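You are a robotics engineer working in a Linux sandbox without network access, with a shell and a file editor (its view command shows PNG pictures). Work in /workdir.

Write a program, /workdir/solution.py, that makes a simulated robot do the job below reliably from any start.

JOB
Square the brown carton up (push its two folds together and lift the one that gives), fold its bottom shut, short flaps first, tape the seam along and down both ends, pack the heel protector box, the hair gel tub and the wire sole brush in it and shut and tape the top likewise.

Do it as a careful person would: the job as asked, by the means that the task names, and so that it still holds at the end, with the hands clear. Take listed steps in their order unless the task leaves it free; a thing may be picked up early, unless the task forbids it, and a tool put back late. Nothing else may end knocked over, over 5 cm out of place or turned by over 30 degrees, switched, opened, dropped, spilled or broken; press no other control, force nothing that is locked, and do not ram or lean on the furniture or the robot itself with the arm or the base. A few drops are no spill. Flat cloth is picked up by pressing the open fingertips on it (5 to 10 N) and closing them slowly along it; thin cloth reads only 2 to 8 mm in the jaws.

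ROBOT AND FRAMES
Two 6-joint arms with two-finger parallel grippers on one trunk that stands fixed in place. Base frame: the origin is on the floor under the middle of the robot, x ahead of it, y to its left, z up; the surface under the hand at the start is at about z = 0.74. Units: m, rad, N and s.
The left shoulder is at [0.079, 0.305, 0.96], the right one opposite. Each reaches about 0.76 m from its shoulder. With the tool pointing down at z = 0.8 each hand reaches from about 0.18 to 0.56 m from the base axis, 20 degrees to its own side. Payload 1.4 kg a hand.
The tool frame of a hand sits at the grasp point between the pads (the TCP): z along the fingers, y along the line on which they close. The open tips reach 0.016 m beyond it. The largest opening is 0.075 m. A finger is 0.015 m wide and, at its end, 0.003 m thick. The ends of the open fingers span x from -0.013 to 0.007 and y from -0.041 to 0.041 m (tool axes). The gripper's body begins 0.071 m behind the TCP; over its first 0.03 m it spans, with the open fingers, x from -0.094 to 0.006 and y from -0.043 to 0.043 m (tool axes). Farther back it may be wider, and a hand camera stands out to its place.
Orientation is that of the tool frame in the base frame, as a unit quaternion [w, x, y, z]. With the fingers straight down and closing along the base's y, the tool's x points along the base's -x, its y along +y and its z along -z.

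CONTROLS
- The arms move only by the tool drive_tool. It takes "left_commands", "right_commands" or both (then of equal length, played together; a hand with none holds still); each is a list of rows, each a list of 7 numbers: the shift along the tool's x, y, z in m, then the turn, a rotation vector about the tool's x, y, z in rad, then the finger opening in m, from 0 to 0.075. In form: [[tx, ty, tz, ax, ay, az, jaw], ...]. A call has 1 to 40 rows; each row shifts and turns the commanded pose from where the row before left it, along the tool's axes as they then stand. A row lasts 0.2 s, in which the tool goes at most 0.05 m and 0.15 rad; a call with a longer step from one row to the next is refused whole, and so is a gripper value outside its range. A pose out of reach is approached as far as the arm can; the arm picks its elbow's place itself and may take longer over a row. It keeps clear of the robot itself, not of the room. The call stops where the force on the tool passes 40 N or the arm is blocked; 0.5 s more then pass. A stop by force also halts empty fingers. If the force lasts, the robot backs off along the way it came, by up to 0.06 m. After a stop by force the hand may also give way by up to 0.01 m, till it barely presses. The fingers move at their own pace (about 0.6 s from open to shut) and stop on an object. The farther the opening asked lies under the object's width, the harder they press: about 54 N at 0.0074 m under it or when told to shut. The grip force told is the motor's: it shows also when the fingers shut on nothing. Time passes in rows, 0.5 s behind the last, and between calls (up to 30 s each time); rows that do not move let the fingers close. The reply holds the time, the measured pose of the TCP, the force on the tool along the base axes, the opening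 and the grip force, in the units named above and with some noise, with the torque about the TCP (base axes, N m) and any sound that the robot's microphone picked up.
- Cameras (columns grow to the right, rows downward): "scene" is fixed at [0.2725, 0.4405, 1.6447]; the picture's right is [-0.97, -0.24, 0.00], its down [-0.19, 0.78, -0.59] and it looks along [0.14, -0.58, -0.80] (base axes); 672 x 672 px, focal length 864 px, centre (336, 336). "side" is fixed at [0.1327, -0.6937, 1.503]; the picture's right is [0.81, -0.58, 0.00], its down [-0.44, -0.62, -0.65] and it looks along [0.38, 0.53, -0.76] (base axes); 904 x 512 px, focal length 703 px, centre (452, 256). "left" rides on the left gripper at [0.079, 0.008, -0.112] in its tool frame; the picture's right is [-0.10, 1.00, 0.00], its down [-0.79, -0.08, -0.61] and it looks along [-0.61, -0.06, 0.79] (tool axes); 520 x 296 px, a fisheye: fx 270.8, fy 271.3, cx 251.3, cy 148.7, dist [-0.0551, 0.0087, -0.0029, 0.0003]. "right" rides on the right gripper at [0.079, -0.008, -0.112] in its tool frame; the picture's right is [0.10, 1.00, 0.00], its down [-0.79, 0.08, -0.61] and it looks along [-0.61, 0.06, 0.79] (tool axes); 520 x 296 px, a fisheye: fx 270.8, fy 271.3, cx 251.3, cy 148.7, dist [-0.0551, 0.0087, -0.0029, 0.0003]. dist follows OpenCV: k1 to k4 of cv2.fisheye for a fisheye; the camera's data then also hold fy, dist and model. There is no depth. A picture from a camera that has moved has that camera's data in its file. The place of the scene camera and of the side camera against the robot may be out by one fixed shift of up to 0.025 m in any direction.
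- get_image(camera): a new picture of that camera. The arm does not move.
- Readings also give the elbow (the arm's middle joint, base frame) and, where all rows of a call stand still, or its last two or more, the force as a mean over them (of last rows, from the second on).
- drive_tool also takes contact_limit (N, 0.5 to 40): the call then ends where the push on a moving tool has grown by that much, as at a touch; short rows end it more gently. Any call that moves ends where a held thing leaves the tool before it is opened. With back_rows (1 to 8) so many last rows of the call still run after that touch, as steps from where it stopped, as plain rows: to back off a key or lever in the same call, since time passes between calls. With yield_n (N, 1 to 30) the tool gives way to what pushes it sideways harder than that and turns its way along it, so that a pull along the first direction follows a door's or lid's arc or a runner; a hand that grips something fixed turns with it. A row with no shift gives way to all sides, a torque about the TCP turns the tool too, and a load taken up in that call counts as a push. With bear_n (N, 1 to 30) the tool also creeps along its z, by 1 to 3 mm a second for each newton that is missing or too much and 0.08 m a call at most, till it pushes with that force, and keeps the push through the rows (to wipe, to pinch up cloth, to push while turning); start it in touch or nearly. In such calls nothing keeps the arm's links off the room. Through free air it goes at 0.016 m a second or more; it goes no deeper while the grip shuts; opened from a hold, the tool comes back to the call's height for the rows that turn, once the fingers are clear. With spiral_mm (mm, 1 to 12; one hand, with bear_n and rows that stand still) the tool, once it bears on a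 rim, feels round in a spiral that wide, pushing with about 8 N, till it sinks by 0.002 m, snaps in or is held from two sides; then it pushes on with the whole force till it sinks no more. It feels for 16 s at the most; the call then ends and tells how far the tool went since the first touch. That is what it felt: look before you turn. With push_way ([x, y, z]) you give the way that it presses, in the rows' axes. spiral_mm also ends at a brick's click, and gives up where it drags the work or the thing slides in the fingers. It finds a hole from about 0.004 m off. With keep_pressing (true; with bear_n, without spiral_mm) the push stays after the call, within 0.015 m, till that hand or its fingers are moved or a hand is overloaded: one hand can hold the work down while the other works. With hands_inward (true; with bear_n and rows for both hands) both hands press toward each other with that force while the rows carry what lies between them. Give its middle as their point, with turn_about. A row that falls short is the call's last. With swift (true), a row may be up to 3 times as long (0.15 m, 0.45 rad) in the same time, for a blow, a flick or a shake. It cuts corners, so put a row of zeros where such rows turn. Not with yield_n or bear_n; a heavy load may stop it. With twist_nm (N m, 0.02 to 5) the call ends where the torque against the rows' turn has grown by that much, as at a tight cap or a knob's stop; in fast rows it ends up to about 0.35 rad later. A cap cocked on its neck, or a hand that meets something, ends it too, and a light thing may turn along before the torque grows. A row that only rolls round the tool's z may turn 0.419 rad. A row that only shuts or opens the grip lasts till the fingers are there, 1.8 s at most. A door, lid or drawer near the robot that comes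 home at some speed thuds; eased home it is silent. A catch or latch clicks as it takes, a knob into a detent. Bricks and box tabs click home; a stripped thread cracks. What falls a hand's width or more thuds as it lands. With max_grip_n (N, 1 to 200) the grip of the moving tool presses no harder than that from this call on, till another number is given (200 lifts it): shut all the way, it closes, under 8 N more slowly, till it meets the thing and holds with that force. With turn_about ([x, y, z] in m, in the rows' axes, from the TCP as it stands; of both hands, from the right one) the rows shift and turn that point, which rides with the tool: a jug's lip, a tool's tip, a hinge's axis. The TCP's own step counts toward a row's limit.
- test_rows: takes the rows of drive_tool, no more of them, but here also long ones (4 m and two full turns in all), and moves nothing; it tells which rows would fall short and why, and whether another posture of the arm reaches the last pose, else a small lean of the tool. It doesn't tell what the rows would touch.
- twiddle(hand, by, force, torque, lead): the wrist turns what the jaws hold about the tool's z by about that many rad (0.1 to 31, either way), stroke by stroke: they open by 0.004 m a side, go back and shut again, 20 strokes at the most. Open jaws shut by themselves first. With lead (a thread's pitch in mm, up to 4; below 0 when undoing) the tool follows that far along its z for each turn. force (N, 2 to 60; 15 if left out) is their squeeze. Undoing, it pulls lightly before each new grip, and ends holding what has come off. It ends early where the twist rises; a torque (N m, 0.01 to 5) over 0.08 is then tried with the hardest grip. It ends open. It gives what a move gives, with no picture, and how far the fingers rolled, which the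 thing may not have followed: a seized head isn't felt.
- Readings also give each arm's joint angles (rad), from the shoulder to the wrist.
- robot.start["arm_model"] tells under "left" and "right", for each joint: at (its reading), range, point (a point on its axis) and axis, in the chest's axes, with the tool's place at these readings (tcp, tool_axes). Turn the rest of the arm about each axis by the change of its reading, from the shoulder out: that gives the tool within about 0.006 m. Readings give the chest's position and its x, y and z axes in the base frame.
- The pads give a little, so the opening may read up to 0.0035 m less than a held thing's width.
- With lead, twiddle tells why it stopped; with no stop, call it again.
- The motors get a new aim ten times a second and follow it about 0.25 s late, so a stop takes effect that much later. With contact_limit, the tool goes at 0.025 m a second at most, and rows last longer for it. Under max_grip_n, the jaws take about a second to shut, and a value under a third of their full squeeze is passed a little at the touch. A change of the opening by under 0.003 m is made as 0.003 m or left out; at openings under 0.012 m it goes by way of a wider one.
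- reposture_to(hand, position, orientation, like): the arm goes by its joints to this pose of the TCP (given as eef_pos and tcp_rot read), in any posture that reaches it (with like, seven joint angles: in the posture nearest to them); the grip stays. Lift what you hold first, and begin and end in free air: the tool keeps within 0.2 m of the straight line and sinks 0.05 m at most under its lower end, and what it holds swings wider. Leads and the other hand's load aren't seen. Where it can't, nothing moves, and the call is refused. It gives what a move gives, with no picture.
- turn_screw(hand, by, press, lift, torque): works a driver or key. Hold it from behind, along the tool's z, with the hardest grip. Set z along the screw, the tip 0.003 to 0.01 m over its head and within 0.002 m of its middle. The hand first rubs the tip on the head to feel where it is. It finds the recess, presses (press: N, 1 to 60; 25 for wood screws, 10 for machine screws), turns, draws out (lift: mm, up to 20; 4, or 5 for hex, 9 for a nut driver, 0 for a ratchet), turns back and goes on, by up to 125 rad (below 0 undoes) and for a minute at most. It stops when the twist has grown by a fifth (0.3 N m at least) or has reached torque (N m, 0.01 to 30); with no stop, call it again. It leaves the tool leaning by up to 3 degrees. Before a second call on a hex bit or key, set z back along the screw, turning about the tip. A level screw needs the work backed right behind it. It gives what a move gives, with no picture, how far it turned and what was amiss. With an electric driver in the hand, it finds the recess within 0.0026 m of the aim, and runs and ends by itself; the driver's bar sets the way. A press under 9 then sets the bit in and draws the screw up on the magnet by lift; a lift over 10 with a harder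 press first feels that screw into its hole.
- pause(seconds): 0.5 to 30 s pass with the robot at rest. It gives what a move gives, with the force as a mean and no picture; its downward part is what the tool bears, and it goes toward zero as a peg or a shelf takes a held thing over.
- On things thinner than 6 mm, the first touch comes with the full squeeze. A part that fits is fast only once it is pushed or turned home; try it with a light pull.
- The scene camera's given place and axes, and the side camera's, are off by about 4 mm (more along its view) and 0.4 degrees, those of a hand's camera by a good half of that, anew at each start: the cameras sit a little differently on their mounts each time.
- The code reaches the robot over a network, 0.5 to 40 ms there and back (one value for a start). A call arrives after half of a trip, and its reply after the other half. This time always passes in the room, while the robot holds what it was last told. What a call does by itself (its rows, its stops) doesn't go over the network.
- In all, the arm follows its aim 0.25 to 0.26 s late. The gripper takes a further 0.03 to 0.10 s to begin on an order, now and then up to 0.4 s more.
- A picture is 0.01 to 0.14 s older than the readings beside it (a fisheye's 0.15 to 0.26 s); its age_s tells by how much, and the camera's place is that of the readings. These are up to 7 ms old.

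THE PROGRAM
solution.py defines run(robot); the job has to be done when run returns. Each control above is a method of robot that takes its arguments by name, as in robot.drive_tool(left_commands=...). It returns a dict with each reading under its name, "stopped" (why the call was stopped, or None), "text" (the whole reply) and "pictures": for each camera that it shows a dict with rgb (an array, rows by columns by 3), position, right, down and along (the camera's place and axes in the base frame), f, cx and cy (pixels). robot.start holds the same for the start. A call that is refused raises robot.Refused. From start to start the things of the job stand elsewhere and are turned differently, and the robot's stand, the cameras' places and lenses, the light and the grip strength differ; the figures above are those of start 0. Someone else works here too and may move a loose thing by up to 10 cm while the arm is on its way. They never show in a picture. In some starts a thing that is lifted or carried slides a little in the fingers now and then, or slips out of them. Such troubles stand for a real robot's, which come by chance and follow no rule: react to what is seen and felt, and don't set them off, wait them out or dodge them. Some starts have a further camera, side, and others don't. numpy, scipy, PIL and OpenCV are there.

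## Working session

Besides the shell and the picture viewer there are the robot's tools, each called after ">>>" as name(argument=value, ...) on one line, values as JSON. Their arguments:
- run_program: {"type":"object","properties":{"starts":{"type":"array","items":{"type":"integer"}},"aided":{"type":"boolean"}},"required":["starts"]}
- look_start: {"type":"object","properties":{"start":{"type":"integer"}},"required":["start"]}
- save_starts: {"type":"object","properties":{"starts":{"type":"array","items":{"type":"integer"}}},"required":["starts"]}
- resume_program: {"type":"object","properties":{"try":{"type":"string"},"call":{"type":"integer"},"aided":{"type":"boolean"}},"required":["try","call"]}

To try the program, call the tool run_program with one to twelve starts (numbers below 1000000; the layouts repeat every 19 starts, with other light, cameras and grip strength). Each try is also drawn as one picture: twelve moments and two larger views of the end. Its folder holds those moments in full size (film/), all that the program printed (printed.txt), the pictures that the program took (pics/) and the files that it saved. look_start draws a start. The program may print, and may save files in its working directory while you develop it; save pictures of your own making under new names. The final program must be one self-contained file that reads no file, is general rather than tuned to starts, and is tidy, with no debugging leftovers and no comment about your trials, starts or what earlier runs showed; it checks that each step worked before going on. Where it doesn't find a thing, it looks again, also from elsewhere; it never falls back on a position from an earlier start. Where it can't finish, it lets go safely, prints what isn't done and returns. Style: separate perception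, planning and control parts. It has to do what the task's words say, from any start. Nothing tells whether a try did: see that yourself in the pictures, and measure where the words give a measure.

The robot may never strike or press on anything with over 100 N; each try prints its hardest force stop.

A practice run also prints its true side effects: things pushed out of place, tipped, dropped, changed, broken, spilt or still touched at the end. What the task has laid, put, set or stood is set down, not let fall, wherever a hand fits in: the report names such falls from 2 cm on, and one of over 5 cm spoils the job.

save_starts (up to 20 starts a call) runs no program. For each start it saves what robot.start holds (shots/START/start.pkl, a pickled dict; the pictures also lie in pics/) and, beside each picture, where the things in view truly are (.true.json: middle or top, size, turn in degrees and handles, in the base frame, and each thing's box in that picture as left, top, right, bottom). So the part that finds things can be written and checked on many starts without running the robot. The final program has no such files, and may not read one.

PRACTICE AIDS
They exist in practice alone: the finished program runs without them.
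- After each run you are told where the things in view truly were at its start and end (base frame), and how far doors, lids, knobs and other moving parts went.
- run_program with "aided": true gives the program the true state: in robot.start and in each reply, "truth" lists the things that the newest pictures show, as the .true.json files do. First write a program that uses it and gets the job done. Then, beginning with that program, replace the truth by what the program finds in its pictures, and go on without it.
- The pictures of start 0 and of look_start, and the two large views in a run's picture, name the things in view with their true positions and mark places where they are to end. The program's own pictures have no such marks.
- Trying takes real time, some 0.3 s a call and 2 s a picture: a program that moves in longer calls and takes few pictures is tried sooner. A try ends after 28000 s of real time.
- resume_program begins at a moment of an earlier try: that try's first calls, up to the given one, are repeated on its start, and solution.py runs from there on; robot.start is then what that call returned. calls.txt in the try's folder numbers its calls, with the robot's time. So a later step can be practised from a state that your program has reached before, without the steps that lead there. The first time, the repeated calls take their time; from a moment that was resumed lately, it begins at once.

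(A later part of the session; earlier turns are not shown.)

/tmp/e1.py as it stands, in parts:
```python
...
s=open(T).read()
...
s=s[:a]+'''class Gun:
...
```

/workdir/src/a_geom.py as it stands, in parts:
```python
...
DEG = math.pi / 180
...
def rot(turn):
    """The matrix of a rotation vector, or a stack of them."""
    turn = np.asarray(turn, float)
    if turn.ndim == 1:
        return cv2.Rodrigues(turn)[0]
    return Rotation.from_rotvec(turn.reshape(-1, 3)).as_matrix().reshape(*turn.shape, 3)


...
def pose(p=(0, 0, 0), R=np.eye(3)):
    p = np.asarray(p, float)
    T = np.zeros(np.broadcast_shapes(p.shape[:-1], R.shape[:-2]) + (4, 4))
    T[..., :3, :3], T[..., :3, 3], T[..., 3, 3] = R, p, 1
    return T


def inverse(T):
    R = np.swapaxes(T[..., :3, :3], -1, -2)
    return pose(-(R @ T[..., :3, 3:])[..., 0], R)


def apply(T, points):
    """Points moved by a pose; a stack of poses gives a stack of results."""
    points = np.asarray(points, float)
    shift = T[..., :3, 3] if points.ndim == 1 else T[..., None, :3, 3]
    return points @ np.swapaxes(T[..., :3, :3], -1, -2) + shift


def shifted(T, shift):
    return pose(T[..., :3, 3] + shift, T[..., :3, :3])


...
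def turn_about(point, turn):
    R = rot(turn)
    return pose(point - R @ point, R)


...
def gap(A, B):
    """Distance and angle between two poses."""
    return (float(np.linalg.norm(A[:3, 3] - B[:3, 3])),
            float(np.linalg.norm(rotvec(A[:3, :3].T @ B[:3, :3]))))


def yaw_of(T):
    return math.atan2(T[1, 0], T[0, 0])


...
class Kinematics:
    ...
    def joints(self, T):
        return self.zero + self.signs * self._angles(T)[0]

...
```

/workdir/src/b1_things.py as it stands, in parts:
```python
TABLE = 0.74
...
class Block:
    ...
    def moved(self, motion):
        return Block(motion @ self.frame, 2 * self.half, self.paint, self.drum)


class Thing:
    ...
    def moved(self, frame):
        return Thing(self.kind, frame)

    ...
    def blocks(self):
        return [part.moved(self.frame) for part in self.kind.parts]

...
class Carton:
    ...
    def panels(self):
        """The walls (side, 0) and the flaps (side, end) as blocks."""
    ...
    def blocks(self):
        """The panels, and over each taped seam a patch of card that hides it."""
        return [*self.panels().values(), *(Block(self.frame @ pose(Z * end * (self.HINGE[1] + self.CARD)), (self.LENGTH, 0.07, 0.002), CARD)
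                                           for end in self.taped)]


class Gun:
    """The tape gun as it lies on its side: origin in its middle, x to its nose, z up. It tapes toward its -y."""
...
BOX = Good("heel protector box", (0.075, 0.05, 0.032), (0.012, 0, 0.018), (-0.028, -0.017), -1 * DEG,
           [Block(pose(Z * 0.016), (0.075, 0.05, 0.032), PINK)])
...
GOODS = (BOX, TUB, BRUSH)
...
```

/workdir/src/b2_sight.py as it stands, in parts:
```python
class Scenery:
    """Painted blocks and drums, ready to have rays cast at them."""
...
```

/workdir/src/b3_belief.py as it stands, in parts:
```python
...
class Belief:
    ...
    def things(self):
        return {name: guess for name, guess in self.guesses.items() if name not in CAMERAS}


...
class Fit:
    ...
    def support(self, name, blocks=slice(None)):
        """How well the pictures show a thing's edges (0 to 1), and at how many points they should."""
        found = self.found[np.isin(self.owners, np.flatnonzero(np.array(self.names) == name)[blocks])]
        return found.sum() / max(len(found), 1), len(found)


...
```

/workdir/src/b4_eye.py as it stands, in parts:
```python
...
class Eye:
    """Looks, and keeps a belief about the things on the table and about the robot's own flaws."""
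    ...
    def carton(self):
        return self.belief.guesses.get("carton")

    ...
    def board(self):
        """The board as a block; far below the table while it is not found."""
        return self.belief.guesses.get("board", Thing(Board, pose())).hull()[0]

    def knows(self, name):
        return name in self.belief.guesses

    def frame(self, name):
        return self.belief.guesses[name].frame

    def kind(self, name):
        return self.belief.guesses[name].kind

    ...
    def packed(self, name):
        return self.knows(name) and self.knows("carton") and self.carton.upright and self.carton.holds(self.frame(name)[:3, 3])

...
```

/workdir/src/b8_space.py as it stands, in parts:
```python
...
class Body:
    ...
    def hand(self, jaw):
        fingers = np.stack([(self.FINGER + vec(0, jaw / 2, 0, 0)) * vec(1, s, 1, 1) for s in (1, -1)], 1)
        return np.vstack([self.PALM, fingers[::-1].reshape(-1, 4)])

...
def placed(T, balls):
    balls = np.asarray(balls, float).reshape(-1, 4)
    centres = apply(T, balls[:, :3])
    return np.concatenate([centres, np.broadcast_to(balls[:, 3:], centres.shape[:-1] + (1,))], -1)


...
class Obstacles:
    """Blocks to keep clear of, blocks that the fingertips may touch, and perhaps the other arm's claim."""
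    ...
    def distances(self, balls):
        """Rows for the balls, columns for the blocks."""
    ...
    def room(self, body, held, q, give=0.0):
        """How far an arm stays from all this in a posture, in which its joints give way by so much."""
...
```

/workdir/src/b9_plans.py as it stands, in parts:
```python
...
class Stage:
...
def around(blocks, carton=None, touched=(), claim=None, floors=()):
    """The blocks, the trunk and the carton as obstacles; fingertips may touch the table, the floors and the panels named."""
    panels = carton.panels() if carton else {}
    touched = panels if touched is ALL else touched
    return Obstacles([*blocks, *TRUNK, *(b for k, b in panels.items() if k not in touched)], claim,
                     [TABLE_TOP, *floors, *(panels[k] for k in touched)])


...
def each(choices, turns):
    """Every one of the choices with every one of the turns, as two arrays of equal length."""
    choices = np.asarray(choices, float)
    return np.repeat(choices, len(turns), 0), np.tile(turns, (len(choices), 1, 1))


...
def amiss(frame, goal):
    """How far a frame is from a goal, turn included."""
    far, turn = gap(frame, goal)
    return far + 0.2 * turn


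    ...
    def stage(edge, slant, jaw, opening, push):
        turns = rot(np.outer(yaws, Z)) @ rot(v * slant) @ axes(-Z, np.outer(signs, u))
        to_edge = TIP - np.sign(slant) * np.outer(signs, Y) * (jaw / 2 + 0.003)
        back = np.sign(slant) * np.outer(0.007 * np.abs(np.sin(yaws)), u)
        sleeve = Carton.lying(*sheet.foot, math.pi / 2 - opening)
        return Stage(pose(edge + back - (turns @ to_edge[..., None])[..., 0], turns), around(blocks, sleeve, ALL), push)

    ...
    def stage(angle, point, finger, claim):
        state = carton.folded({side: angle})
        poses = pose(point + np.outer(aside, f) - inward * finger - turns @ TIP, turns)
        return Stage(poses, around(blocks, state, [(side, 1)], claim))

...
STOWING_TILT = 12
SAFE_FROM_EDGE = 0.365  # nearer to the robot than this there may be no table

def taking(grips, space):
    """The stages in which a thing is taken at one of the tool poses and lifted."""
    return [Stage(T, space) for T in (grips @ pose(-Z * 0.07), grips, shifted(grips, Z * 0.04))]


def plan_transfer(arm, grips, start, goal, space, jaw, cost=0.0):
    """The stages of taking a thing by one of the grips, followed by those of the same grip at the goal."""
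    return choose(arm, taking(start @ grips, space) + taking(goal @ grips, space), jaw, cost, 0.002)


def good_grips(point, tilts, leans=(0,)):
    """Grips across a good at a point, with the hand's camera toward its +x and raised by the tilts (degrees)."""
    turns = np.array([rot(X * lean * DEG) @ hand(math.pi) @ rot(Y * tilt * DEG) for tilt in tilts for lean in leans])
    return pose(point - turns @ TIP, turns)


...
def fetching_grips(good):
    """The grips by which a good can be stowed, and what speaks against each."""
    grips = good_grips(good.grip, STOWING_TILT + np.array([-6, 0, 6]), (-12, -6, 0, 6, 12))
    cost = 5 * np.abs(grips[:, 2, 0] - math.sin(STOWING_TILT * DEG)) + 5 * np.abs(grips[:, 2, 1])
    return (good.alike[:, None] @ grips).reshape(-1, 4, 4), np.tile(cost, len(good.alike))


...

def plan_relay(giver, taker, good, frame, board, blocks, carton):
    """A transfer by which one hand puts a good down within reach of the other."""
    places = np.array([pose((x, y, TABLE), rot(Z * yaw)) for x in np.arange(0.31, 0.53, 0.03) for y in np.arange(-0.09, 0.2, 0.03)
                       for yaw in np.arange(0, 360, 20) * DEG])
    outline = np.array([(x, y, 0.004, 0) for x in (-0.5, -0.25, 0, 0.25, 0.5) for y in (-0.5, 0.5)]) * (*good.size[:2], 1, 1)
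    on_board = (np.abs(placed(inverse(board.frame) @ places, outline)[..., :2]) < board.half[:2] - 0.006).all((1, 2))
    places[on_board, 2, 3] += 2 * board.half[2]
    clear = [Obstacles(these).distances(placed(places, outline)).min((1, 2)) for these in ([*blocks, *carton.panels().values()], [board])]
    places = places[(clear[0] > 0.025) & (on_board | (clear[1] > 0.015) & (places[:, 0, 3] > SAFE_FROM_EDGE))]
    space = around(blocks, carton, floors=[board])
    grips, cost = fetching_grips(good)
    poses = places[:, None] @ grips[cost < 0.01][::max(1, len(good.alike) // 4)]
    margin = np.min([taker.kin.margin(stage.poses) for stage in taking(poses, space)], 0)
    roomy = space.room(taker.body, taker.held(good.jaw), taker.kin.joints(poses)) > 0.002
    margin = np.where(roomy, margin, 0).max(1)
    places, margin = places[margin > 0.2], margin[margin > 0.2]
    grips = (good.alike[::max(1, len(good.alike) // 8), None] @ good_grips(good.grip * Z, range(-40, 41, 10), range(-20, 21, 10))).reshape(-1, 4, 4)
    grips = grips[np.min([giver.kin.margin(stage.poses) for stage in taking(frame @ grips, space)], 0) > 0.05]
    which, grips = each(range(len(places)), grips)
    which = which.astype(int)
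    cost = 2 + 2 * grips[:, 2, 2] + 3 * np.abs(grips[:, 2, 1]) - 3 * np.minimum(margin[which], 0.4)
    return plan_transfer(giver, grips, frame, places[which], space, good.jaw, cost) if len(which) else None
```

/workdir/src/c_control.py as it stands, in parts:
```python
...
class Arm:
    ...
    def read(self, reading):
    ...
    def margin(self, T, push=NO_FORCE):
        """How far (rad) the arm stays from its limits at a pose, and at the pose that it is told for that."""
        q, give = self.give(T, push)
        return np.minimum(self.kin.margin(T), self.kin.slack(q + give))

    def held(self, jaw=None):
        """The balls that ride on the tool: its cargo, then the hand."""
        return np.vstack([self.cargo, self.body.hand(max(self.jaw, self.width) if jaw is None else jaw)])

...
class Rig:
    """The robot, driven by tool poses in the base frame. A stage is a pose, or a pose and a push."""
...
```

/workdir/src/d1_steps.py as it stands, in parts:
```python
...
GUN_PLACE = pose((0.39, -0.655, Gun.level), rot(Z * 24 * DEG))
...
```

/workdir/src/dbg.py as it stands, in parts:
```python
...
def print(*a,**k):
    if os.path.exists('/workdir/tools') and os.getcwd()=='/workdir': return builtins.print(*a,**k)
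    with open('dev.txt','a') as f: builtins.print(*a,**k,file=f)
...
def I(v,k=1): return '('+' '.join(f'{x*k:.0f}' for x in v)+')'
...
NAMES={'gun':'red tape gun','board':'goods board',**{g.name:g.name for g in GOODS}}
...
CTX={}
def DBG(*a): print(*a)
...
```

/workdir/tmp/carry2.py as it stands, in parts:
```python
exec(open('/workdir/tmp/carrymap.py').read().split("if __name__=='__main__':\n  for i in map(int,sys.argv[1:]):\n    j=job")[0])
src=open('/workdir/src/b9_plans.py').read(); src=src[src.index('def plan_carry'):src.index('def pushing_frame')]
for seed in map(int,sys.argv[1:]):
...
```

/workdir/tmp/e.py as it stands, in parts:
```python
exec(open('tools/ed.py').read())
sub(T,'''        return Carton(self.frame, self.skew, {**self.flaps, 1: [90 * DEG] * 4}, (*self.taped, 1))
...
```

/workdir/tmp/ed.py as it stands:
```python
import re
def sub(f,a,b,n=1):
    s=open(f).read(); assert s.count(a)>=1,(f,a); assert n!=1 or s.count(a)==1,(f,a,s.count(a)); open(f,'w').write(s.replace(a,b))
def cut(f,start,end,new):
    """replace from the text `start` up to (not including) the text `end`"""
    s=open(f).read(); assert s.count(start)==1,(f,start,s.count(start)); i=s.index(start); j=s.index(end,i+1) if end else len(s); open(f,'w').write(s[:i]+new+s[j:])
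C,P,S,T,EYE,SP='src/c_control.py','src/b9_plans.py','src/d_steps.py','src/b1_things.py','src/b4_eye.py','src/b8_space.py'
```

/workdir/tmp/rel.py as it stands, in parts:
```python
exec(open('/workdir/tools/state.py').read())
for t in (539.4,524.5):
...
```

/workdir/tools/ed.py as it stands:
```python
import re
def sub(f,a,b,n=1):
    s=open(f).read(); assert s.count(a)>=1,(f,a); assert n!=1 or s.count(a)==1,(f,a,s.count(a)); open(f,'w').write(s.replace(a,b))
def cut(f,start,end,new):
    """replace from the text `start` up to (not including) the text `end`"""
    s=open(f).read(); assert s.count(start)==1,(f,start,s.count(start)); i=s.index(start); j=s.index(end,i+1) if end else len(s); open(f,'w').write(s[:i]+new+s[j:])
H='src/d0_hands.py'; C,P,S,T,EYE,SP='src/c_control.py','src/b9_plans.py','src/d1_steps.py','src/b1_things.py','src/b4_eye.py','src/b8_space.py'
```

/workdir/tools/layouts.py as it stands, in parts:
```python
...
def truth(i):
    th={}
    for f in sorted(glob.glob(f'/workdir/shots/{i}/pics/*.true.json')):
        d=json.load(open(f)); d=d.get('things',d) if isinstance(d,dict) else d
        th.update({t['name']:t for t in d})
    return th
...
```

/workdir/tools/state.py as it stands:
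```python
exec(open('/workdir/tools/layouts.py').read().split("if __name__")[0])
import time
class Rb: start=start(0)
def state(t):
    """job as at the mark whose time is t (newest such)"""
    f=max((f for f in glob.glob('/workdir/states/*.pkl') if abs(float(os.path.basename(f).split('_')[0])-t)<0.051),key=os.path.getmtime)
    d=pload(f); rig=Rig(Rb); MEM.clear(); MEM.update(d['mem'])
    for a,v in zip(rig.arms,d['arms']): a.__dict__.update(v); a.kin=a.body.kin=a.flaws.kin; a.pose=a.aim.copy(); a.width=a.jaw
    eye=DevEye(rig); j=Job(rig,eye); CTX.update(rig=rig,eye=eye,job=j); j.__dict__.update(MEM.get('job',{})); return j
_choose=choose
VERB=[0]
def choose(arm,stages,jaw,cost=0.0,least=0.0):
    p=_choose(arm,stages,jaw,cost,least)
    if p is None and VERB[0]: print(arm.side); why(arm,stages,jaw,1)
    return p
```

```bash
cd /workdir && cat > tmp/rel2.py <<'EOF'
exec(open('/workdir/tools/state.py').read())
import inspect
src=open('/workdir/src/b9_plans.py').read(); src=src[src.index('def plan_relay'):]
src=src.replace("    space = around(blocks, carton, floors=[board])\n","    space = around(blocks, carton, floors=[board]); print(' free places',len(places))\n").replace("    which, grips = each(range","    print(' takeable',len(places),'giver grips',len(grips),'best margin',margin.max() if len(margin) else None)\n    which, grips = each(range")
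exec(src)
for t in (539.4,524.5):
    j=state(t); e=j.eye; VERB[0]=1; print(I(j.right.flaws.numbers[:6]/DEG))
    for a in j.rig.arms:
        print('relay',a.side,bool(plan_relay(a,j.right,BOX,e.frame(BOX.name),e.board,e.blocks(but=(BOX.name,'board')),j.carton)))
# where can the right hand fetch at all?
grips,cost=fetching_grips(BOX)
print('     '+' '.join(f'{y*1000:4.0f}' for y in np.arange(-0.3,0.2,0.03)))
for x in np.arange(0.25,0.6,0.03):
    row=[]
    for y in np.arange(-0.3,0.2,0.03):
        pl=np.array([pose((x,y,TABLE),rot(Z*a)) for a in np.arange(0,360,20)*DEG]); ps=pl[:,None]@grips[cost<0.01]
        row.append(np.min([j.right.kin.margin(s.poses) for s in taking(ps,None)],0).max())
    print(f'{x*1000:4.0f} '+' '.join(f'{max(m,0):4.2f}' for m in row))
EOF
python3 tmp/rel2.py
```

```text
(-0 -0 1 -7 2 -3)
 free places 32
 takeable 0 giver grips 56 best margin None
relay left False
 free places 32
 takeable 0 giver grips 10 best margin None
relay right False
(-0 0 0 0 0 1)
 free places 14
 takeable 0 giver grips 22 best margin None
relay left False
 free places 14
 takeable 0 giver grips 21 best margin None
relay right False
     -300 -270 -240 -210 -180 -150 -120  -90  -60  -30   -0   30   60   90  120  150  180
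 250 0.64 0.65 0.66 0.67 0.68 0.69 0.74 0.75 0.72 0.67 0.61 0.55 0.52 0.53 0.44 0.32 0.29
 280 0.69 0.67 0.70 0.68 0.70 0.75 0.71 0.71 0.70 0.67 0.61 0.55 0.50 0.47 0.42 0.37 0.26
 310 0.71 0.71 0.71 0.73 0.75 0.73 0.70 0.66 0.65 0.63 0.60 0.57 0.53 0.47 0.40 0.28 0.11
 340 0.72 0.74 0.75 0.71 0.70 0.72 0.68 0.63 0.58 0.56 0.57 0.50 0.45 0.38 0.36 0.16 0.07
 370 0.68 0.71 0.71 0.68 0.65 0.66 0.67 0.60 0.54 0.49 0.54 0.46 0.35 0.29 0.31 0.15 0.00
 400 0.64 0.66 0.69 0.64 0.60 0.60 0.62 0.60 0.56 0.50 0.48 0.41 0.33 0.28 0.24 0.00 0.00
 430 0.58 0.61 0.64 0.61 0.55 0.53 0.58 0.52 0.50 0.48 0.45 0.40 0.33 0.21 0.00 0.00 0.00
 460 0.51 0.55 0.58 0.58 0.54 0.47 0.53 0.46 0.40 0.37 0.39 0.25 0.10 0.00 0.00 0.00 0.00
 490 0.48 0.53 0.51 0.50 0.51 0.48 0.46 0.38 0.29 0.30 0.28 0.12 0.07 0.00 0.00 0.00 0.00
 520 0.47 0.47 0.42 0.40 0.41 0.41 0.40 0.37 0.31 0.26 0.20 0.00 0.00 0.00 0.00 0.00 0.00
 550 0.41 0.39 0.33 0.27 0.33 0.33 0.24 0.19 0.18 0.00 0.00 0.00 0.00 0.00 0.00 0.00 0.00
 580 0.25 0.29 0.32 0.27 0.25 0.15 0.09 0.10 0.00 0.00 0.00 0.00 0.00 0.00 0.00 0.00 0.00
```

```bash
cd /workdir && cat tools/dry.py | cut -c1-240; timeout 280 python3 tools/dry.py 7 18 2>&1 | tail -4
```

```text
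"""dry run of the steps with ideal outcomes and random flaws: python3 tools/dry.py 0 4 ... (start = layout + 19*seed)"""
exec(open('/workdir/tools/state.py').read())
import sys,traceback
GUNS={1:(0.40,-0.48,-8),2:(0.55,-0.449,14),4:(0.459,-0.564,-11),7:(0.41,-0.55,0),8:(0.5,-0.5,-20),9:(0.48,-0.53,8),10:(0.55,-0.65,3),11:(0.55,-0.6,-10),12:(0.57,-0.595,7),13:(0.55,-0.54,0),14:(0.4,-0.45,-12),15:(0.53,-0.5,10)}
class Mock:
    Refused=KeyError; n=0; t=0.0
    def __init__(s,i): s.start=start(i)
    def reply(s): s.n+=1; return dict(s.start,stopped=None,text='heard: snap',time_s=s.t)
    def drive_tool(s,**k):
        for h in ('left_commands','right_commands'):
            if h in k:
                r=np.array(k[h]); assert 1<=len(r)<=40 and np.linalg.norm(r[:,:3],axis=1).max()<=0.05 and np.linalg.norm(r[:,3:6],axis=1).max()<=0.15,(h,np.linalg.norm(r[:,:3],axis=1).max(),np.linalg.norm(r[:,3:6],axis=1).max())
        s.t+=0.5+0.2*len(r); return s.reply()
    def pause(s,**k): return s.reply()
    def reposture_to(s,**k): return s.reply()
NEAREST={}
def ideal(self,*a,**k):
    for arm,p in a[0].items():
        m=min(arm.flaws.nominal.margin(arm.loaded(*(x if isinstance(x,tuple) else (x,NO_FORCE)))) for x in p)
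        if m<0.01: print('!!MARGIN',arm.side,round(m,3),traceback.extract_stack()[-3].name,end=' ')
        if CTX['eye'].clutter:
            d=Obstacles(CTX['eye'].clutter).distances(arm.body.balls(arm.kin.joints(np.array([x[0] if isinstance(x,tuple) else x for x in p])),arm.held())).min()
            if d<NEAREST.get('d',9): NEAREST.update(d=round(d,3),at=[f.name for f in traceback.extract_stack()[-5:-2]])
    r=_follow(self,*a,**k)
    for x in self.arms: x.pose=x.aim.copy(); x.q=x.kin.joints(x.aim); x.width=max(x.jaw,CTX.get('girth',0.0036))
    return r
Rig.follow=ideal
Rig.note=lambda self,r: setattr(self,'reply',r) or setattr(self,'sounds',['snap'] if any(f.name=='cut_tape' for f in traceback.extract_stack()) else []) or r
class Ideal(Eye):
    def __init__(s,rig,i):
        Eye.__init__(s,rig); s.th=th=truth(i%19)
        if 'red tape gun' not in th: x,y,a=GUNS[i%19]; th['red tape gun']=dict(centre=vec(x,y,0.769),yaw=a,size=[.3,.13,.058])
        s.expect(true_sheet(th) if 'brown carton' in th else Carton.lying(0.37,-0.06,-108*DEG,88*DEG))
        for n in NAMES:
            if NAMES[n] in th: Eye.set_down(s,s.kinds[n][0],true_frame(th,n))
        s.clutter=true_blocks(th,False,NAMES.values())
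        rng=np.random.default_rng(i)
        for a in rig.arms:
            if i>=19: a.calibrate(a.flaws.nudged(Flaws.SPREAD*rng.normal(0,0.9,19)))
    def look(s,*a,**k): pass
    def seen(s,*a): return True
    def tint(s,f): return 0.7
    def lost(s,*a): return False
    def set_down(s,kind,goal): name=kind.name; Eye.set_down(s,kind,goal); print('' if name=='gun' or s.packed(name) else '[relay '+name[:4]+']',end='')
    def see_held(s,name,arm,hold): return hold
def SHOW(*a): pass
_take=Hands.take
def take(s,arm,kind,plan):
    CTX['girth']=kind.girth; p=_take(s,arm,kind,plan); CTX.pop('girth'); return p
Hands.take=take
def bear(s,arm,look=False):
    l=s.loads[arm]; arm.carry(placed(l.hold,l.kind.balls),l.kind.weight,apply(l.hold,l.kind.heavy_at)); return l
Hands.bear=bear
_print=print
def print(*a,**k):
    if a[0]!='Done:': _print(*a,**k)
REC=MARK=GOOD=ROLLER=DBG=SHOW
if __name__=='__main__':
  for i in map(int,sys.argv[1:]):
    r=Mock(i%19); rig=Rig(r); eye=Ideal(rig,i); MEM.clear(); j=Job(rig,eye); CTX.update(rig=rig,eye=eye,job=j,woes=0,most=3); t0=time.time(); NEAREST.clear()
    print(i,*[I((a.flaws.numbers[3:6])/DEG) for a in rig.arms],end=' ')
    try: print(j.do(),r.n,'calls',round(r.t),'s; cpu',round(time.time()-t0),NEAREST if NEAREST.get('d',1)<0.02 else '')
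    except Trouble as e: print('TROUBLE',e,[f.name for f in traceback.extract_tb(e.__traceback__)][2:])
    except SystemExit: print('GIVEN UP')
    except KeyError as e: print('missing',e)
  File "/workdir/src/d0_hands.py", line 125, in take
    DBG('at grasp', I((inverse(before) @ self.eye.frame(kind.name))[:3, 3], 1000), np.round(self.eye.fit.support(kind.name), 2))
                                                                                            ^^^^^^^^^^^^^^^^^^^^
AttributeError: 'NoneType' object has no attribute 'support'
```

```bash
cd /workdir && python3 - <<'EOF'
exec(open('tools/ed.py').read())
sub(H,"        DBG('at grasp', I((inverse(before) @ self.eye.frame(kind.name))[:3, 3], 1000), np.round(self.eye.fit.support(kind.name), 2))\n","")
s=open(P).read()
s=s[:s.index('def plan_relay')]+'''def free_places(good, frame, board, blocks):
    """Where a good may be set down, on the board or beside it, the nearest to a frame first."""
    spots = [frame[:2, 3], *((x, y) for x in np.arange(0.27, 0.56, 0.02) for y in np.arange(-0.5, 0.2, 0.02))]
    places = np.array([pose((*spot, TABLE), rot(Z * yaw)) for spot in sorted(spots, key=partial(math.dist, frame[:2, 3]))
                       for yaw in np.arange(0, 180, 20) * DEG])
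    outline = np.array([(x, y, 0.004, 0) for x in (-0.5, -0.25, 0, 0.25, 0.5) for y in (-0.5, 0.5)]) * (*good.size[:2], 1, 1)
    on_board = (np.abs(placed(inverse(board.frame) @ places, outline)[..., :2]) < board.half[:2] - 0.003).all((1, 2))
    places[on_board, 2, 3] += 2 * board.half[2]
    clear = [Obstacles(these).distances(placed(places, outline)).min((1, 2)) for these in (blocks, [board])]
    edge = min(TABLE_EDGE, board.frame[0, 3] - np.abs(board.frame[0, :3]) @ board.half) if board.frame[2, 3] > 0.5 else TABLE_EDGE
    return places[(clear[0] > 0.022) & (on_board | (clear[1] > 0.012) & (places[:, 0, 3] > edge + 0.035))]


def plan_relay(giver, taker, good, frame, board, blocks, carton):
    """A transfer by which one hand puts a good down where the other can take it for stowing."""
    places = free_places(good, frame, board, [*blocks, *carton.panels().values()])
    places = np.concatenate([places, places @ pose(R=rot(Z * math.pi))], 1).reshape(-1, 4, 4)
    space = around(blocks, carton, floors=[board])
    grips, cost = fetching_grips(good)
    poses = places[:, None] @ grips[cost < 0.01][::max(1, len(good.alike) // 2)]
    margin = np.min([taker.kin.margin(stage.poses) for stage in taking(poses, space)], 0)
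    able = margin > 0.15
    margin[able] *= space.room(taker.body, taker.held(good.jaw), taker.kin.joints(poses[able])) > 0.004
    best = np.flatnonzero(margin.max(1) > 0.15)[:900:3]
    places, margin = places[best], margin[best].max(1)
    grips = (good.alike[::max(1, len(good.alike) // 8), None] @ good_grips(good.grip * Z, range(-40, 41, 10), range(-20, 21, 10))).reshape(-1, 4, 4)
    grips = grips[np.min([giver.kin.margin(stage.poses) for stage in taking(frame @ grips, space)], 0) > 0.05]
    which, grips = each(range(len(places)), grips)
    which = which.astype(int)
    cost = 2 + 2 * grips[:, 2, 2] + 3 * np.abs(grips[:, 2, 1]) - 3 * np.minimum(margin[which], 0.4)
    return plan_transfer(giver, grips, frame, places[which], space, good.jaw, cost) if len(which) else None
'''
s=s.replace("SAFE_FROM_EDGE = 0.365  # nearer to the robot than this there may be no table","TABLE_EDGE = 0.33  # nearer to the robot than this there may be no table")
open(P,'w').write(s)
EOF
cat > tmp/rel2.py <<'EOF'
exec(open('/workdir/tools/state.py').read())
for t in (539.4,524.5):
    j=state(t); e=j.eye; VERB[0]=1; print(I(j.right.flaws.numbers[:6]/DEG))
    for g in GOODS:
      for a in j.rig.arms:
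        t0=time.time(); f=e.frame(g.name); p=plan_relay(a,j.right,g,f,e.board,e.blocks(but=(g.name,'board')),j.carton)
        T=p and p[4][0]@inverse(p[1][0])@f
        print('relay',g.name[:4],a.side,p and (I(T[:3,3],1000),round(yaw_of(T)/DEG),a.note),round(time.time()-t0,1))
EOF
python3 tmp/rel2.py; grep -n "SAFE_FROM" src/*
```

```text
(-0 -0 1 -7 2 -3)
relay heel left ('(310 -80 740)', 140, (0.64, 0.0232, 0.0349)) 0.4
relay heel right ('(330 -480 740)', -100, (0.55, 0.014, 0.0167)) 0.5
relay hair left ('(350 -80 740)', -40, (0.36, 0.0272, 0.0404)) 0.8
relay hair right ('(370 -420 740)', -120, (0.45, 0.0372, 0.0389)) 1.3
relay wire left ('(310 -80 740)', 120, (0.74, 0.0233, 0.0298)) 0.3
relay wire right ('(310 -80 740)', -40, (0.54, 0.0187, 0.0266)) 0.7
(-0 0 0 0 0 1)
relay heel left ('(530 -40 740)', 140, (0.75, 0.0206, 0.0206)) 0.1
relay heel right ('(350 -500 740)', 60, (0.5, 0.0269, 0.0288)) 0.7
relay hair left ('(370 60 748)', 120, (0.49, 0.0406, 0.0448)) 0.4
relay hair right ('(390 -420 740)', 80, (0.34, 0.0402, 0.0425)) 1.3
left
 z (64 7 -77) x (-76 -8 -64) rooms (-2 1 22 1 2 2) ball,block 11 6 (-2)
relay wire left None 0.3
relay wire right ('(350 -500 740)', -60, (0.55, 0.006, 0.0068)) 0.5
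```

```bash
cd /workdir && python3 - <<'EOF'
exec(open('tools/ed.py').read())
sub(P,'''    places, margin = places[best], margin[best].max(1)
''','''    places, price = places[best], 3 * gap(places[best], frame)[0] - 3 * np.minimum(margin[best].max(1), 0.4)
''') if False else None
sub(P,'''    places, margin = places[best], margin[best].max(1)
''','''    places = places[best]
    price = 3 * np.linalg.norm(places[:, :3, 3] - frame[:3, 3], axis=1) - 3 * np.minimum(margin[best].max(1), 0.4)
''')
sub(P,"3 * np.abs(grips[:, 2, 1]) - 3 * np.minimum(margin[which], 0.4)","3 * np.abs(grips[:, 2, 1]) + price[which]")
s=open('tools/dry.py').read()
s=s.replace("    def look(s,*a,**k): pass\n",'''        s.rng=rng; s.jit=i>=19; s.moves=int(i>=57)*2
    def expect(s,c):
        if getattr(s,'jit',0) and s.carton is not None and np.abs(c.frame-s.carton.frame).max()>0.02 and amiss(c.frame,s.carton.frame)<0.7 and np.abs(c.frame[:3,3]-s.carton.frame[:3,3]).max()>1e-4:
            c=c.moved(shifted(turn_about(c.frame[:3,3],Z*s.rng.normal(0,2.5*DEG))@c.frame,(*s.rng.normal(0,0.005,2),0)))
        Eye.expect(s,c)
    def look(s,*a,**k):
        if s.moves and s.rng.uniform()<0.04 and not CTX['job'].loads:
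            n=s.rng.choice([n for n in s.NAMES[:5] if s.knows(n) and not s.packed(n)]); th=s.belief.guesses[n]
            for _ in range(30):
                d=rot(Z*s.rng.uniform(0,6.3))@X*s.rng.uniform(0.03,0.1); t2=th.moved(shifted(th.frame,d))
                pts=np.vstack([apply(b.frame,Scenery.CORNERS*b.half) for b in t2.blocks()]); pts=np.column_stack([np.vstack([pts,t2.frame[:3,3]]),np.zeros(len(pts)+1)])
                oth=[b for m,t in s.belief.things().items() if m!=n and not s.packed(m) for b in t.blocks()]+s.clutter
                if pts[:,0].min()>0.25 and Obstacles(oth).distances(pts).min()>0.02 and not (n=='carton' and any(s.packed(g.name) for g in GOODS)):
                    if n not in('carton','gun'): t2=t2.moved(pose((*t2.frame[:2,3],TABLE),t2.frame[:3,:3]))
                    s.belief.guesses[n]=t2; s.moves-=1; print('[moved %s %s]'%(n[:4],I(d[:2],1000)),end=''); break
''')
s=s.replace("woes=0,most=3","woes=0,most=6")
open('tools/dry.py','w').write(s)
EOF
(timeout 570 python3 tools/dry.py $(seq 19 37) > tmp/d1.txt 2>&1 &  timeout 570 python3 tools/dry.py $(seq 57 75) > tmp/d2.txt 2>&1; wait); cat tmp/d1.txt tmp/d2.txt | cut -c1-220
```

```text
19 (-2 2 -4) (0 -2 -1) [] 366 calls 621 s; cpu 22 {'d': np.float64(0.012), 'at': ['shut', 'tape', 'draw_gun']}
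20 (1 1 -1) (-4 0 5) [relay heel][relay hair][relay wire][] 404 calls 689 s; cpu 34 
21 (5 -0 -2) (-3 0 -0) [relay heel][relay hair][relay wire][] 400 calls 685 s; cpu 26 
22 (-2 3 -4) (3 -0 -2) [relay heel][] 376 calls 631 s; cpu 24 
23 (-7 1 -5) (-2 0 -3) [relay heel][] 384 calls 650 s; cpu 25 
24 (-1 -1 -1) (-6 2 1) [relay wire][] 378 calls 645 s; cpu 23 {'d': np.float64(-0.022), 'at': ['view', 'park', 'travel']}
25 (-7 0 2) (-1 2 0) [relay heel][] 376 calls 638 s; cpu 21 
26 (5 3 -1) (-3 2 2) [relay heel][relay wire][] 388 calls 651 s; cpu 24 
27 (-3 2 -0) (1 -3 1) [relay heel][relay hair][relay wire][] 400 calls 667 s; cpu 27 
28 (-2 1 2) (3 -1 2) [relay heel][relay wire][] 388 calls 653 s; cpu 27 
29 (-1 0 -1) (9 1 0) [relay heel][relay wire][] 388 calls 668 s; cpu 25 
30 (-1 -1 6) (1 -1 -2) [relay heel][] 376 calls 638 s; cpu 21 
31 (-3 2 1) (0 -4 -1) [relay heel][] 376 calls 645 s; cpu 23 
32 (2 -1 -5) (0 -1 -1) [relay wire][] 378 calls 632 s; cpu 24 
33 (0 -4 3) (-4 -2 2) [relay heel][relay wire][] 388 calls 655 s; cpu 27 
34 (2 1 -1) (-2 2 0) [relay heel][relay wire][] 388 calls 662 s; cpu 29 
35 (2 3 0) (-3 -2 -0) [relay heel][relay hair][relay wire][] 400 calls 677 s; cpu 25 
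36 (-1 3 0) (1 -1 -3) [relay heel][relay hair][relay wire][] 400 calls 678 s; cpu 32 {'d': np.float64(0.013), 'at': ['shut', 'tape', 'draw_gun']}
37 (2 2 1) (-1 2 -1) [relay heel][] 376 calls 637 s; cpu 25 
57 (4 0 1) (-4 -3 -0) [moved heel (-4 87)][moved heel (-3 99)][relay heel][] 376 calls 636 s; cpu 25 {'d': np.float64(0.018), 'at': ['shut', 'tape', 'draw_gun']}
58 (-4 -2 -1) (4 -3 -1) [relay heel][relay hair][relay wire][] 400 calls 682 s; cpu 29 
59 (-0 -2 -1) (2 -1 -1) [moved wire (67 2)][moved gun (40 -53)]   @t189.70000000000013 shut>tape>move_gun>take>take>reach>approach the hands cannot get there
A step did not work: the hands cannot get there
   @t189.70000000000013 shut>tape>move_gun>take>take>reach>approach the hands cannot get there
   @t192.00000000000014 shut>tape>move_gun>take>take>reach>approach the hands cannot get there
A step did not work: the hands cannot get there
   @t192.00000000000014 shut>tape>move_gun>take>take>reach>approach the hands cannot get there
   @t198.60000000000016 shut>tape>move_gun>take>take>reach>approach the hands cannot get there
A step did not work: the hands cannot get there
   @t198.60000000000016 shut>tape>move_gun>take>take>reach>approach the hands cannot get there
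   @t205.2000000000002 shut>tape>move_gun>take>take>reach>approach the hands cannot get there
GIVEN UP
60 (-4 -3 3) (0 -3 -3) [moved hair (39 -90)][relay heel][moved hair (23 -34)][] 376 calls 637 s; cpu 24 
61 (-4 -4 2) (2 -2 0) [moved gun (49 -66)]   @t213.7000000000001 shut>tape>move_gun>take>take>reach>approach the hands cannot get there
A step did not work: the hands cannot get there
   @t213.7000000000001 shut>tape>move_gun>take>take>reach>approach the hands cannot get there
   @t216.0000000000001 shut>tape>move_gun>take>take>reach>approach the hands cannot get there
A step did not work: the hands cannot get there
   @t216.0000000000001 shut>tape>move_gun>take>take>reach>approach the hands cannot get there
   @t222.60000000000014 shut>tape>move_gun>take>take>reach>approach the hands cannot get there
A step did not work: the hands cannot get there
   @t222.60000000000014 shut>tape>move_gun>take>take>reach>approach the hands cannot get there
[moved gun (-44 29)][relay heel][] 396 calls 674 s; cpu 25 
62 (-1 -2 -1) (2 1 -4) [moved gun (53 -30)][relay wire]A step did not work: the hands cannot get there
   @t629.1999999999997 move_gun>take>take>reach>approach the hands cannot get there
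A step did not work: the hands cannot get there
   @t635.7999999999996 move_gun>take>take>reach>approach the hands cannot get there
A step did not work: the hands cannot get there
   @t642.3999999999995 move_gun>take>take>reach>approach the hands cannot get there
['putting the tape gun back'] 383 calls 653 s; cpu 25 {'d': np.float64(-0.022), 'at': ['view', 'park', 'travel']}
63 (-0 3 3) (-1 0 1) [relay heel][] 376 calls 634 s; cpu 24 
64 (2 3 3) (3 1 -0) [moved hair (-64 -21)][moved wire (33 -37)][relay wire][] 378 calls 633 s; cpu 24 
65 (-5 -1 -2) (0 -1 2) [moved cart (24 -19)][relay heel][moved gun (41 -89)][relay hair][relay wire]   @t554.1999999999996 shut>tape>move_gun>take>take>reach>approach the hands cannot get there
A step did not work: the hands cannot get there
   @t554.1999999999996 shut>tape>move_gun>take>take>reach>approach the hands cannot get there
   @t556.2999999999996 shut>tape>move_gun>take>take>reach>approach the hands cannot get there
A step did not work: the hands cannot get there
   @t556.2999999999996 shut>tape>move_gun>take>take>reach>approach the hands cannot get there
   @t562.6999999999996 shut>tape>move_gun>take>take>reach>approach the hands cannot get there
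A step did not work: the hands cannot get there
   @t562.6999999999996 shut>tape>move_gun>take>take>reach>approach the hands cannot get there
   @t569.0999999999996 shut>tape>move_gun>take>take>reach>approach the hands cannot get there
GIVEN UP
66 (-3 -3 -4) (1 2 3) [moved wire (-69 61)][moved wire (2 -98)][relay heel][] 376 calls 633 s; cpu 25 
67 (-1 3 2) (3 -1 2) [moved gun (70 43)][relay heel][relay wire][] 388 calls 656 s; cpu 24 
68 (0 3 2) (1 3 -1) [relay heel][moved wire (33 -5)]Traceback (most recent call last):
  File "/workdir/tools/dry.py", line 76, in <module>
    try: print(j.do(),r.n,'calls',round(r.t),'s; cpu',round(time.time()-t0),NEAREST if NEAREST.get('d',1)<0.02 else '')
               ~~~~^^
  File "/workdir/src/d1_steps.py", line 481, in do
    while left_over and self.achieve(*left_over[0][1:]):
                        ~~~~~~~~~~~~^^^^^^^^^^^^^^^^^^^
  File "/workdir/src/d0_hands.py", line 212, in achieve
    step()
    ~~~~^^
  File "/workdir/src/d1_steps.py", line 475, in <lambda>
    yield "putting the tape gun back", lambda: self.gun_at(self.homes["gun"]), lambda: self.move_gun(self.homes["gun"]), 3
                                                                                       ~~~~~~~~~~~~~^^^^^^^^^^^^^^^^^^^
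  File "/workdir/src/d1_steps.py", line 315, in move_gun
    self.put(self.right, self.take(self.right, Gun, lambda: self.plan_gun(Gun.CARRYING, goal))[3:])
                         ~~~~~~~~~^^^^^^^^^^^^^^^^^^^^^^^^^^^^^^^^^^^^^^^^^^^^^^^^^^^^^^^^^^^^
  File "/workdir/tools/dry.py", line 63, in take
    CTX['girth']=kind.girth; p=_take(s,arm,kind,plan); CTX.pop('girth'); return p
                               ~~~~~^^^^^^^^^^^^^^^^^
  File "/workdir/src/d0_hands.py", line 124, in take
    self.eye.look([arm.side])
    ~~~~~~~~~~~~~^^^^^^^^^^^^
  File "/workdir/tools/dry.py", line 52, in look
    if pts[:,0].min()>0.25 and Obstacles(oth).distances(pts).min()>0.02 and not (n=='carton' and any(s.packed(g.name) for g in GOODS)):
                               ~~~~~~~~~^^^^^
  File "/workdir/src/b8_space.py", line 75, in __init__
    back = inverse(np.array([b.frame for b in blocks]))
  File "/workdir/src/a_geom.py", line 52, in inverse
    R = np.swapaxes(T[..., :3, :3], -1, -2)
                    ~^^^^^^^^^^^^^
IndexError: too many indices for array: array is 1-dimensional, but 2 were indexed
```

```bash
cd /workdir && cat > tmp/gr.py <<'EOF'
exec(open('/workdir/tools/state.py').read())
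rig=Rig(Rb); R=rig.right
th=truth(5); print({n:(I(t['centre'],1000),I(t['size'],1000)) for n,t in th.items() if not n.startswith('brown') and 'size' in t and 'centre' in t})
def table(grips):
    print('     '+' '.join(f'{y*1000:4.0f}' for y in np.arange(-0.76,-0.54,0.025)))
    for x in np.arange(0.30,0.52,0.03):
        row=[]
        for y in np.arange(-0.76,-0.54,0.025):
            f=pose((x,y,Gun.level),rot(Z*24*DEG))
            row.append(np.min([R.kin.margin(s.poses) for s in taking(f@grips,None)+taking(GUN_PLACE@grips,None)],0).max())
        print(f'{x*1000:4.0f} '+' '.join(f'{max(m,0):4.2f}' for m in row))
table(Gun.CARRYING)
table(np.array([pose((x, -0.0177, 0), rot(X*l*DEG)@hand(0, pitch * DEG)) for pitch in (-16, -8, 0, 10, 20, 30) for l in (0,-12,12) for x in (-0.062,)]))
EOF
python3 tmp/gr.py; sed -n '/^class Gun/,/^    parts/p' src/b1_things.py | cut -c1-200; grep -n "^BACKGROUND\|^TRUNK\|^TABLE_TOP" src/*.py | cut -c1-250
```

```text
{'heel protector box': ('(298 101 764)', '(75 50 32)'), 'hair gel tub': ('(371 169 766)', '(54 54 37)'), 'wire sole brush': ('(451 132 761)', '(140 30 26)'), 'red tape gun': ('(417 -515 769)', '(307 125 58)'), 'goods board': ('(369 129 744)', '(170 220 8)'), 'carton leaflet': ('(727 -144 873)', '(420 193 265)')}
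     -760 -735 -710 -685 -660 -635 -610 -585 -560
 300 0.00 0.13 0.28 0.36 0.41 0.41 0.41 0.41 0.41
 330 0.00 0.00 0.22 0.35 0.41 0.41 0.42 0.42 0.42
 360 0.00 0.00 0.12 0.31 0.41 0.42 0.42 0.42 0.42
 390 0.00 0.00 0.00 0.26 0.40 0.42 0.42 0.42 0.42
 420 0.00 0.00 0.00 0.20 0.37 0.42 0.42 0.42 0.42
 450 0.00 0.00 0.00 0.00 0.33 0.42 0.42 0.42 0.42
 480 0.00 0.00 0.00 0.00 0.06 0.42 0.42 0.42 0.42
 510 0.00 0.00 0.00 0.00 0.00 0.20 0.42 0.42 0.42
     -760 -735 -710 -685 -660 -635 -610 -585 -560
 300 0.55 0.58 0.61 0.63 0.65 0.65 0.68 0.72 0.74
 330 0.56 0.62 0.65 0.65 0.67 0.70 0.74 0.74 0.74
 360 0.45 0.58 0.66 0.69 0.72 0.74 0.74 0.74 0.74
 390 0.17 0.55 0.64 0.67 0.73 0.74 0.74 0.74 0.74
 420 0.00 0.45 0.61 0.68 0.70 0.71 0.74 0.74 0.74
 450 0.00 0.09 0.52 0.62 0.69 0.70 0.70 0.72 0.74
 480 0.00 0.00 0.35 0.53 0.62 0.69 0.70 0.70 0.70
 510 0.00 0.00 0.00 0.42 0.52 0.62 0.68 0.70 0.70
class Gun:
    """The tape gun as it lies on its side: origin in its middle, x to its nose, z up. It tapes toward its -y."""

    name, level, fallen = "gun", TABLE + 0.029, False
    jaw, girth, squeeze, weight, heavy_at = 0.075, 0.022, FULL_GRIP, 3.6, vec(0.015, 0, 0)
    ROLLER, RADIUS = vec(0.1415, -0.0505, 0), 0.012
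    balls = np.array([(x, -0.0177, 0, 0.015) for x in (-0.145, -0.12, -0.095, -0.07)]
                     + [(0.034 + 0.032 * math.cos(a), 0.008 + 0.032 * math.sin(a), 0, 0.029) for a in np.arange(8) * math.pi / 4]
                     + [(0.1, -0.035, 0, 0.028), (0.135, -0.045, 0, 0.026), (-0.02, -0.01, -0.007, 0.022)])
    parts = [Block(pose((-0.0905, -0.0177, 0)), (0.127, 0.022, 0.032), RED), Block(pose(ROLLER), (0.023, 0.023, 0.05), PLAIN, True),
src/b1_things.py:39:TABLE_TOP = Block(pose((0.73, 0, TABLE - 0.05)), (1.0, 2.4, 0.1))
src/b1_things.py:40:BACKGROUND = Block(pose((0.95, 0, TABLE)), (0.4, 2.4, 0.54))  # the back of the table is left to the other things on it
src/b1_things.py:41:TRUNK = [Block(pose((-0.115, 0, 0.58)), (0.6, 1.0, 0.6)), Block(pose((-0.1, 0, 1.2)), (0.2, 0.08, 1.0))]
```

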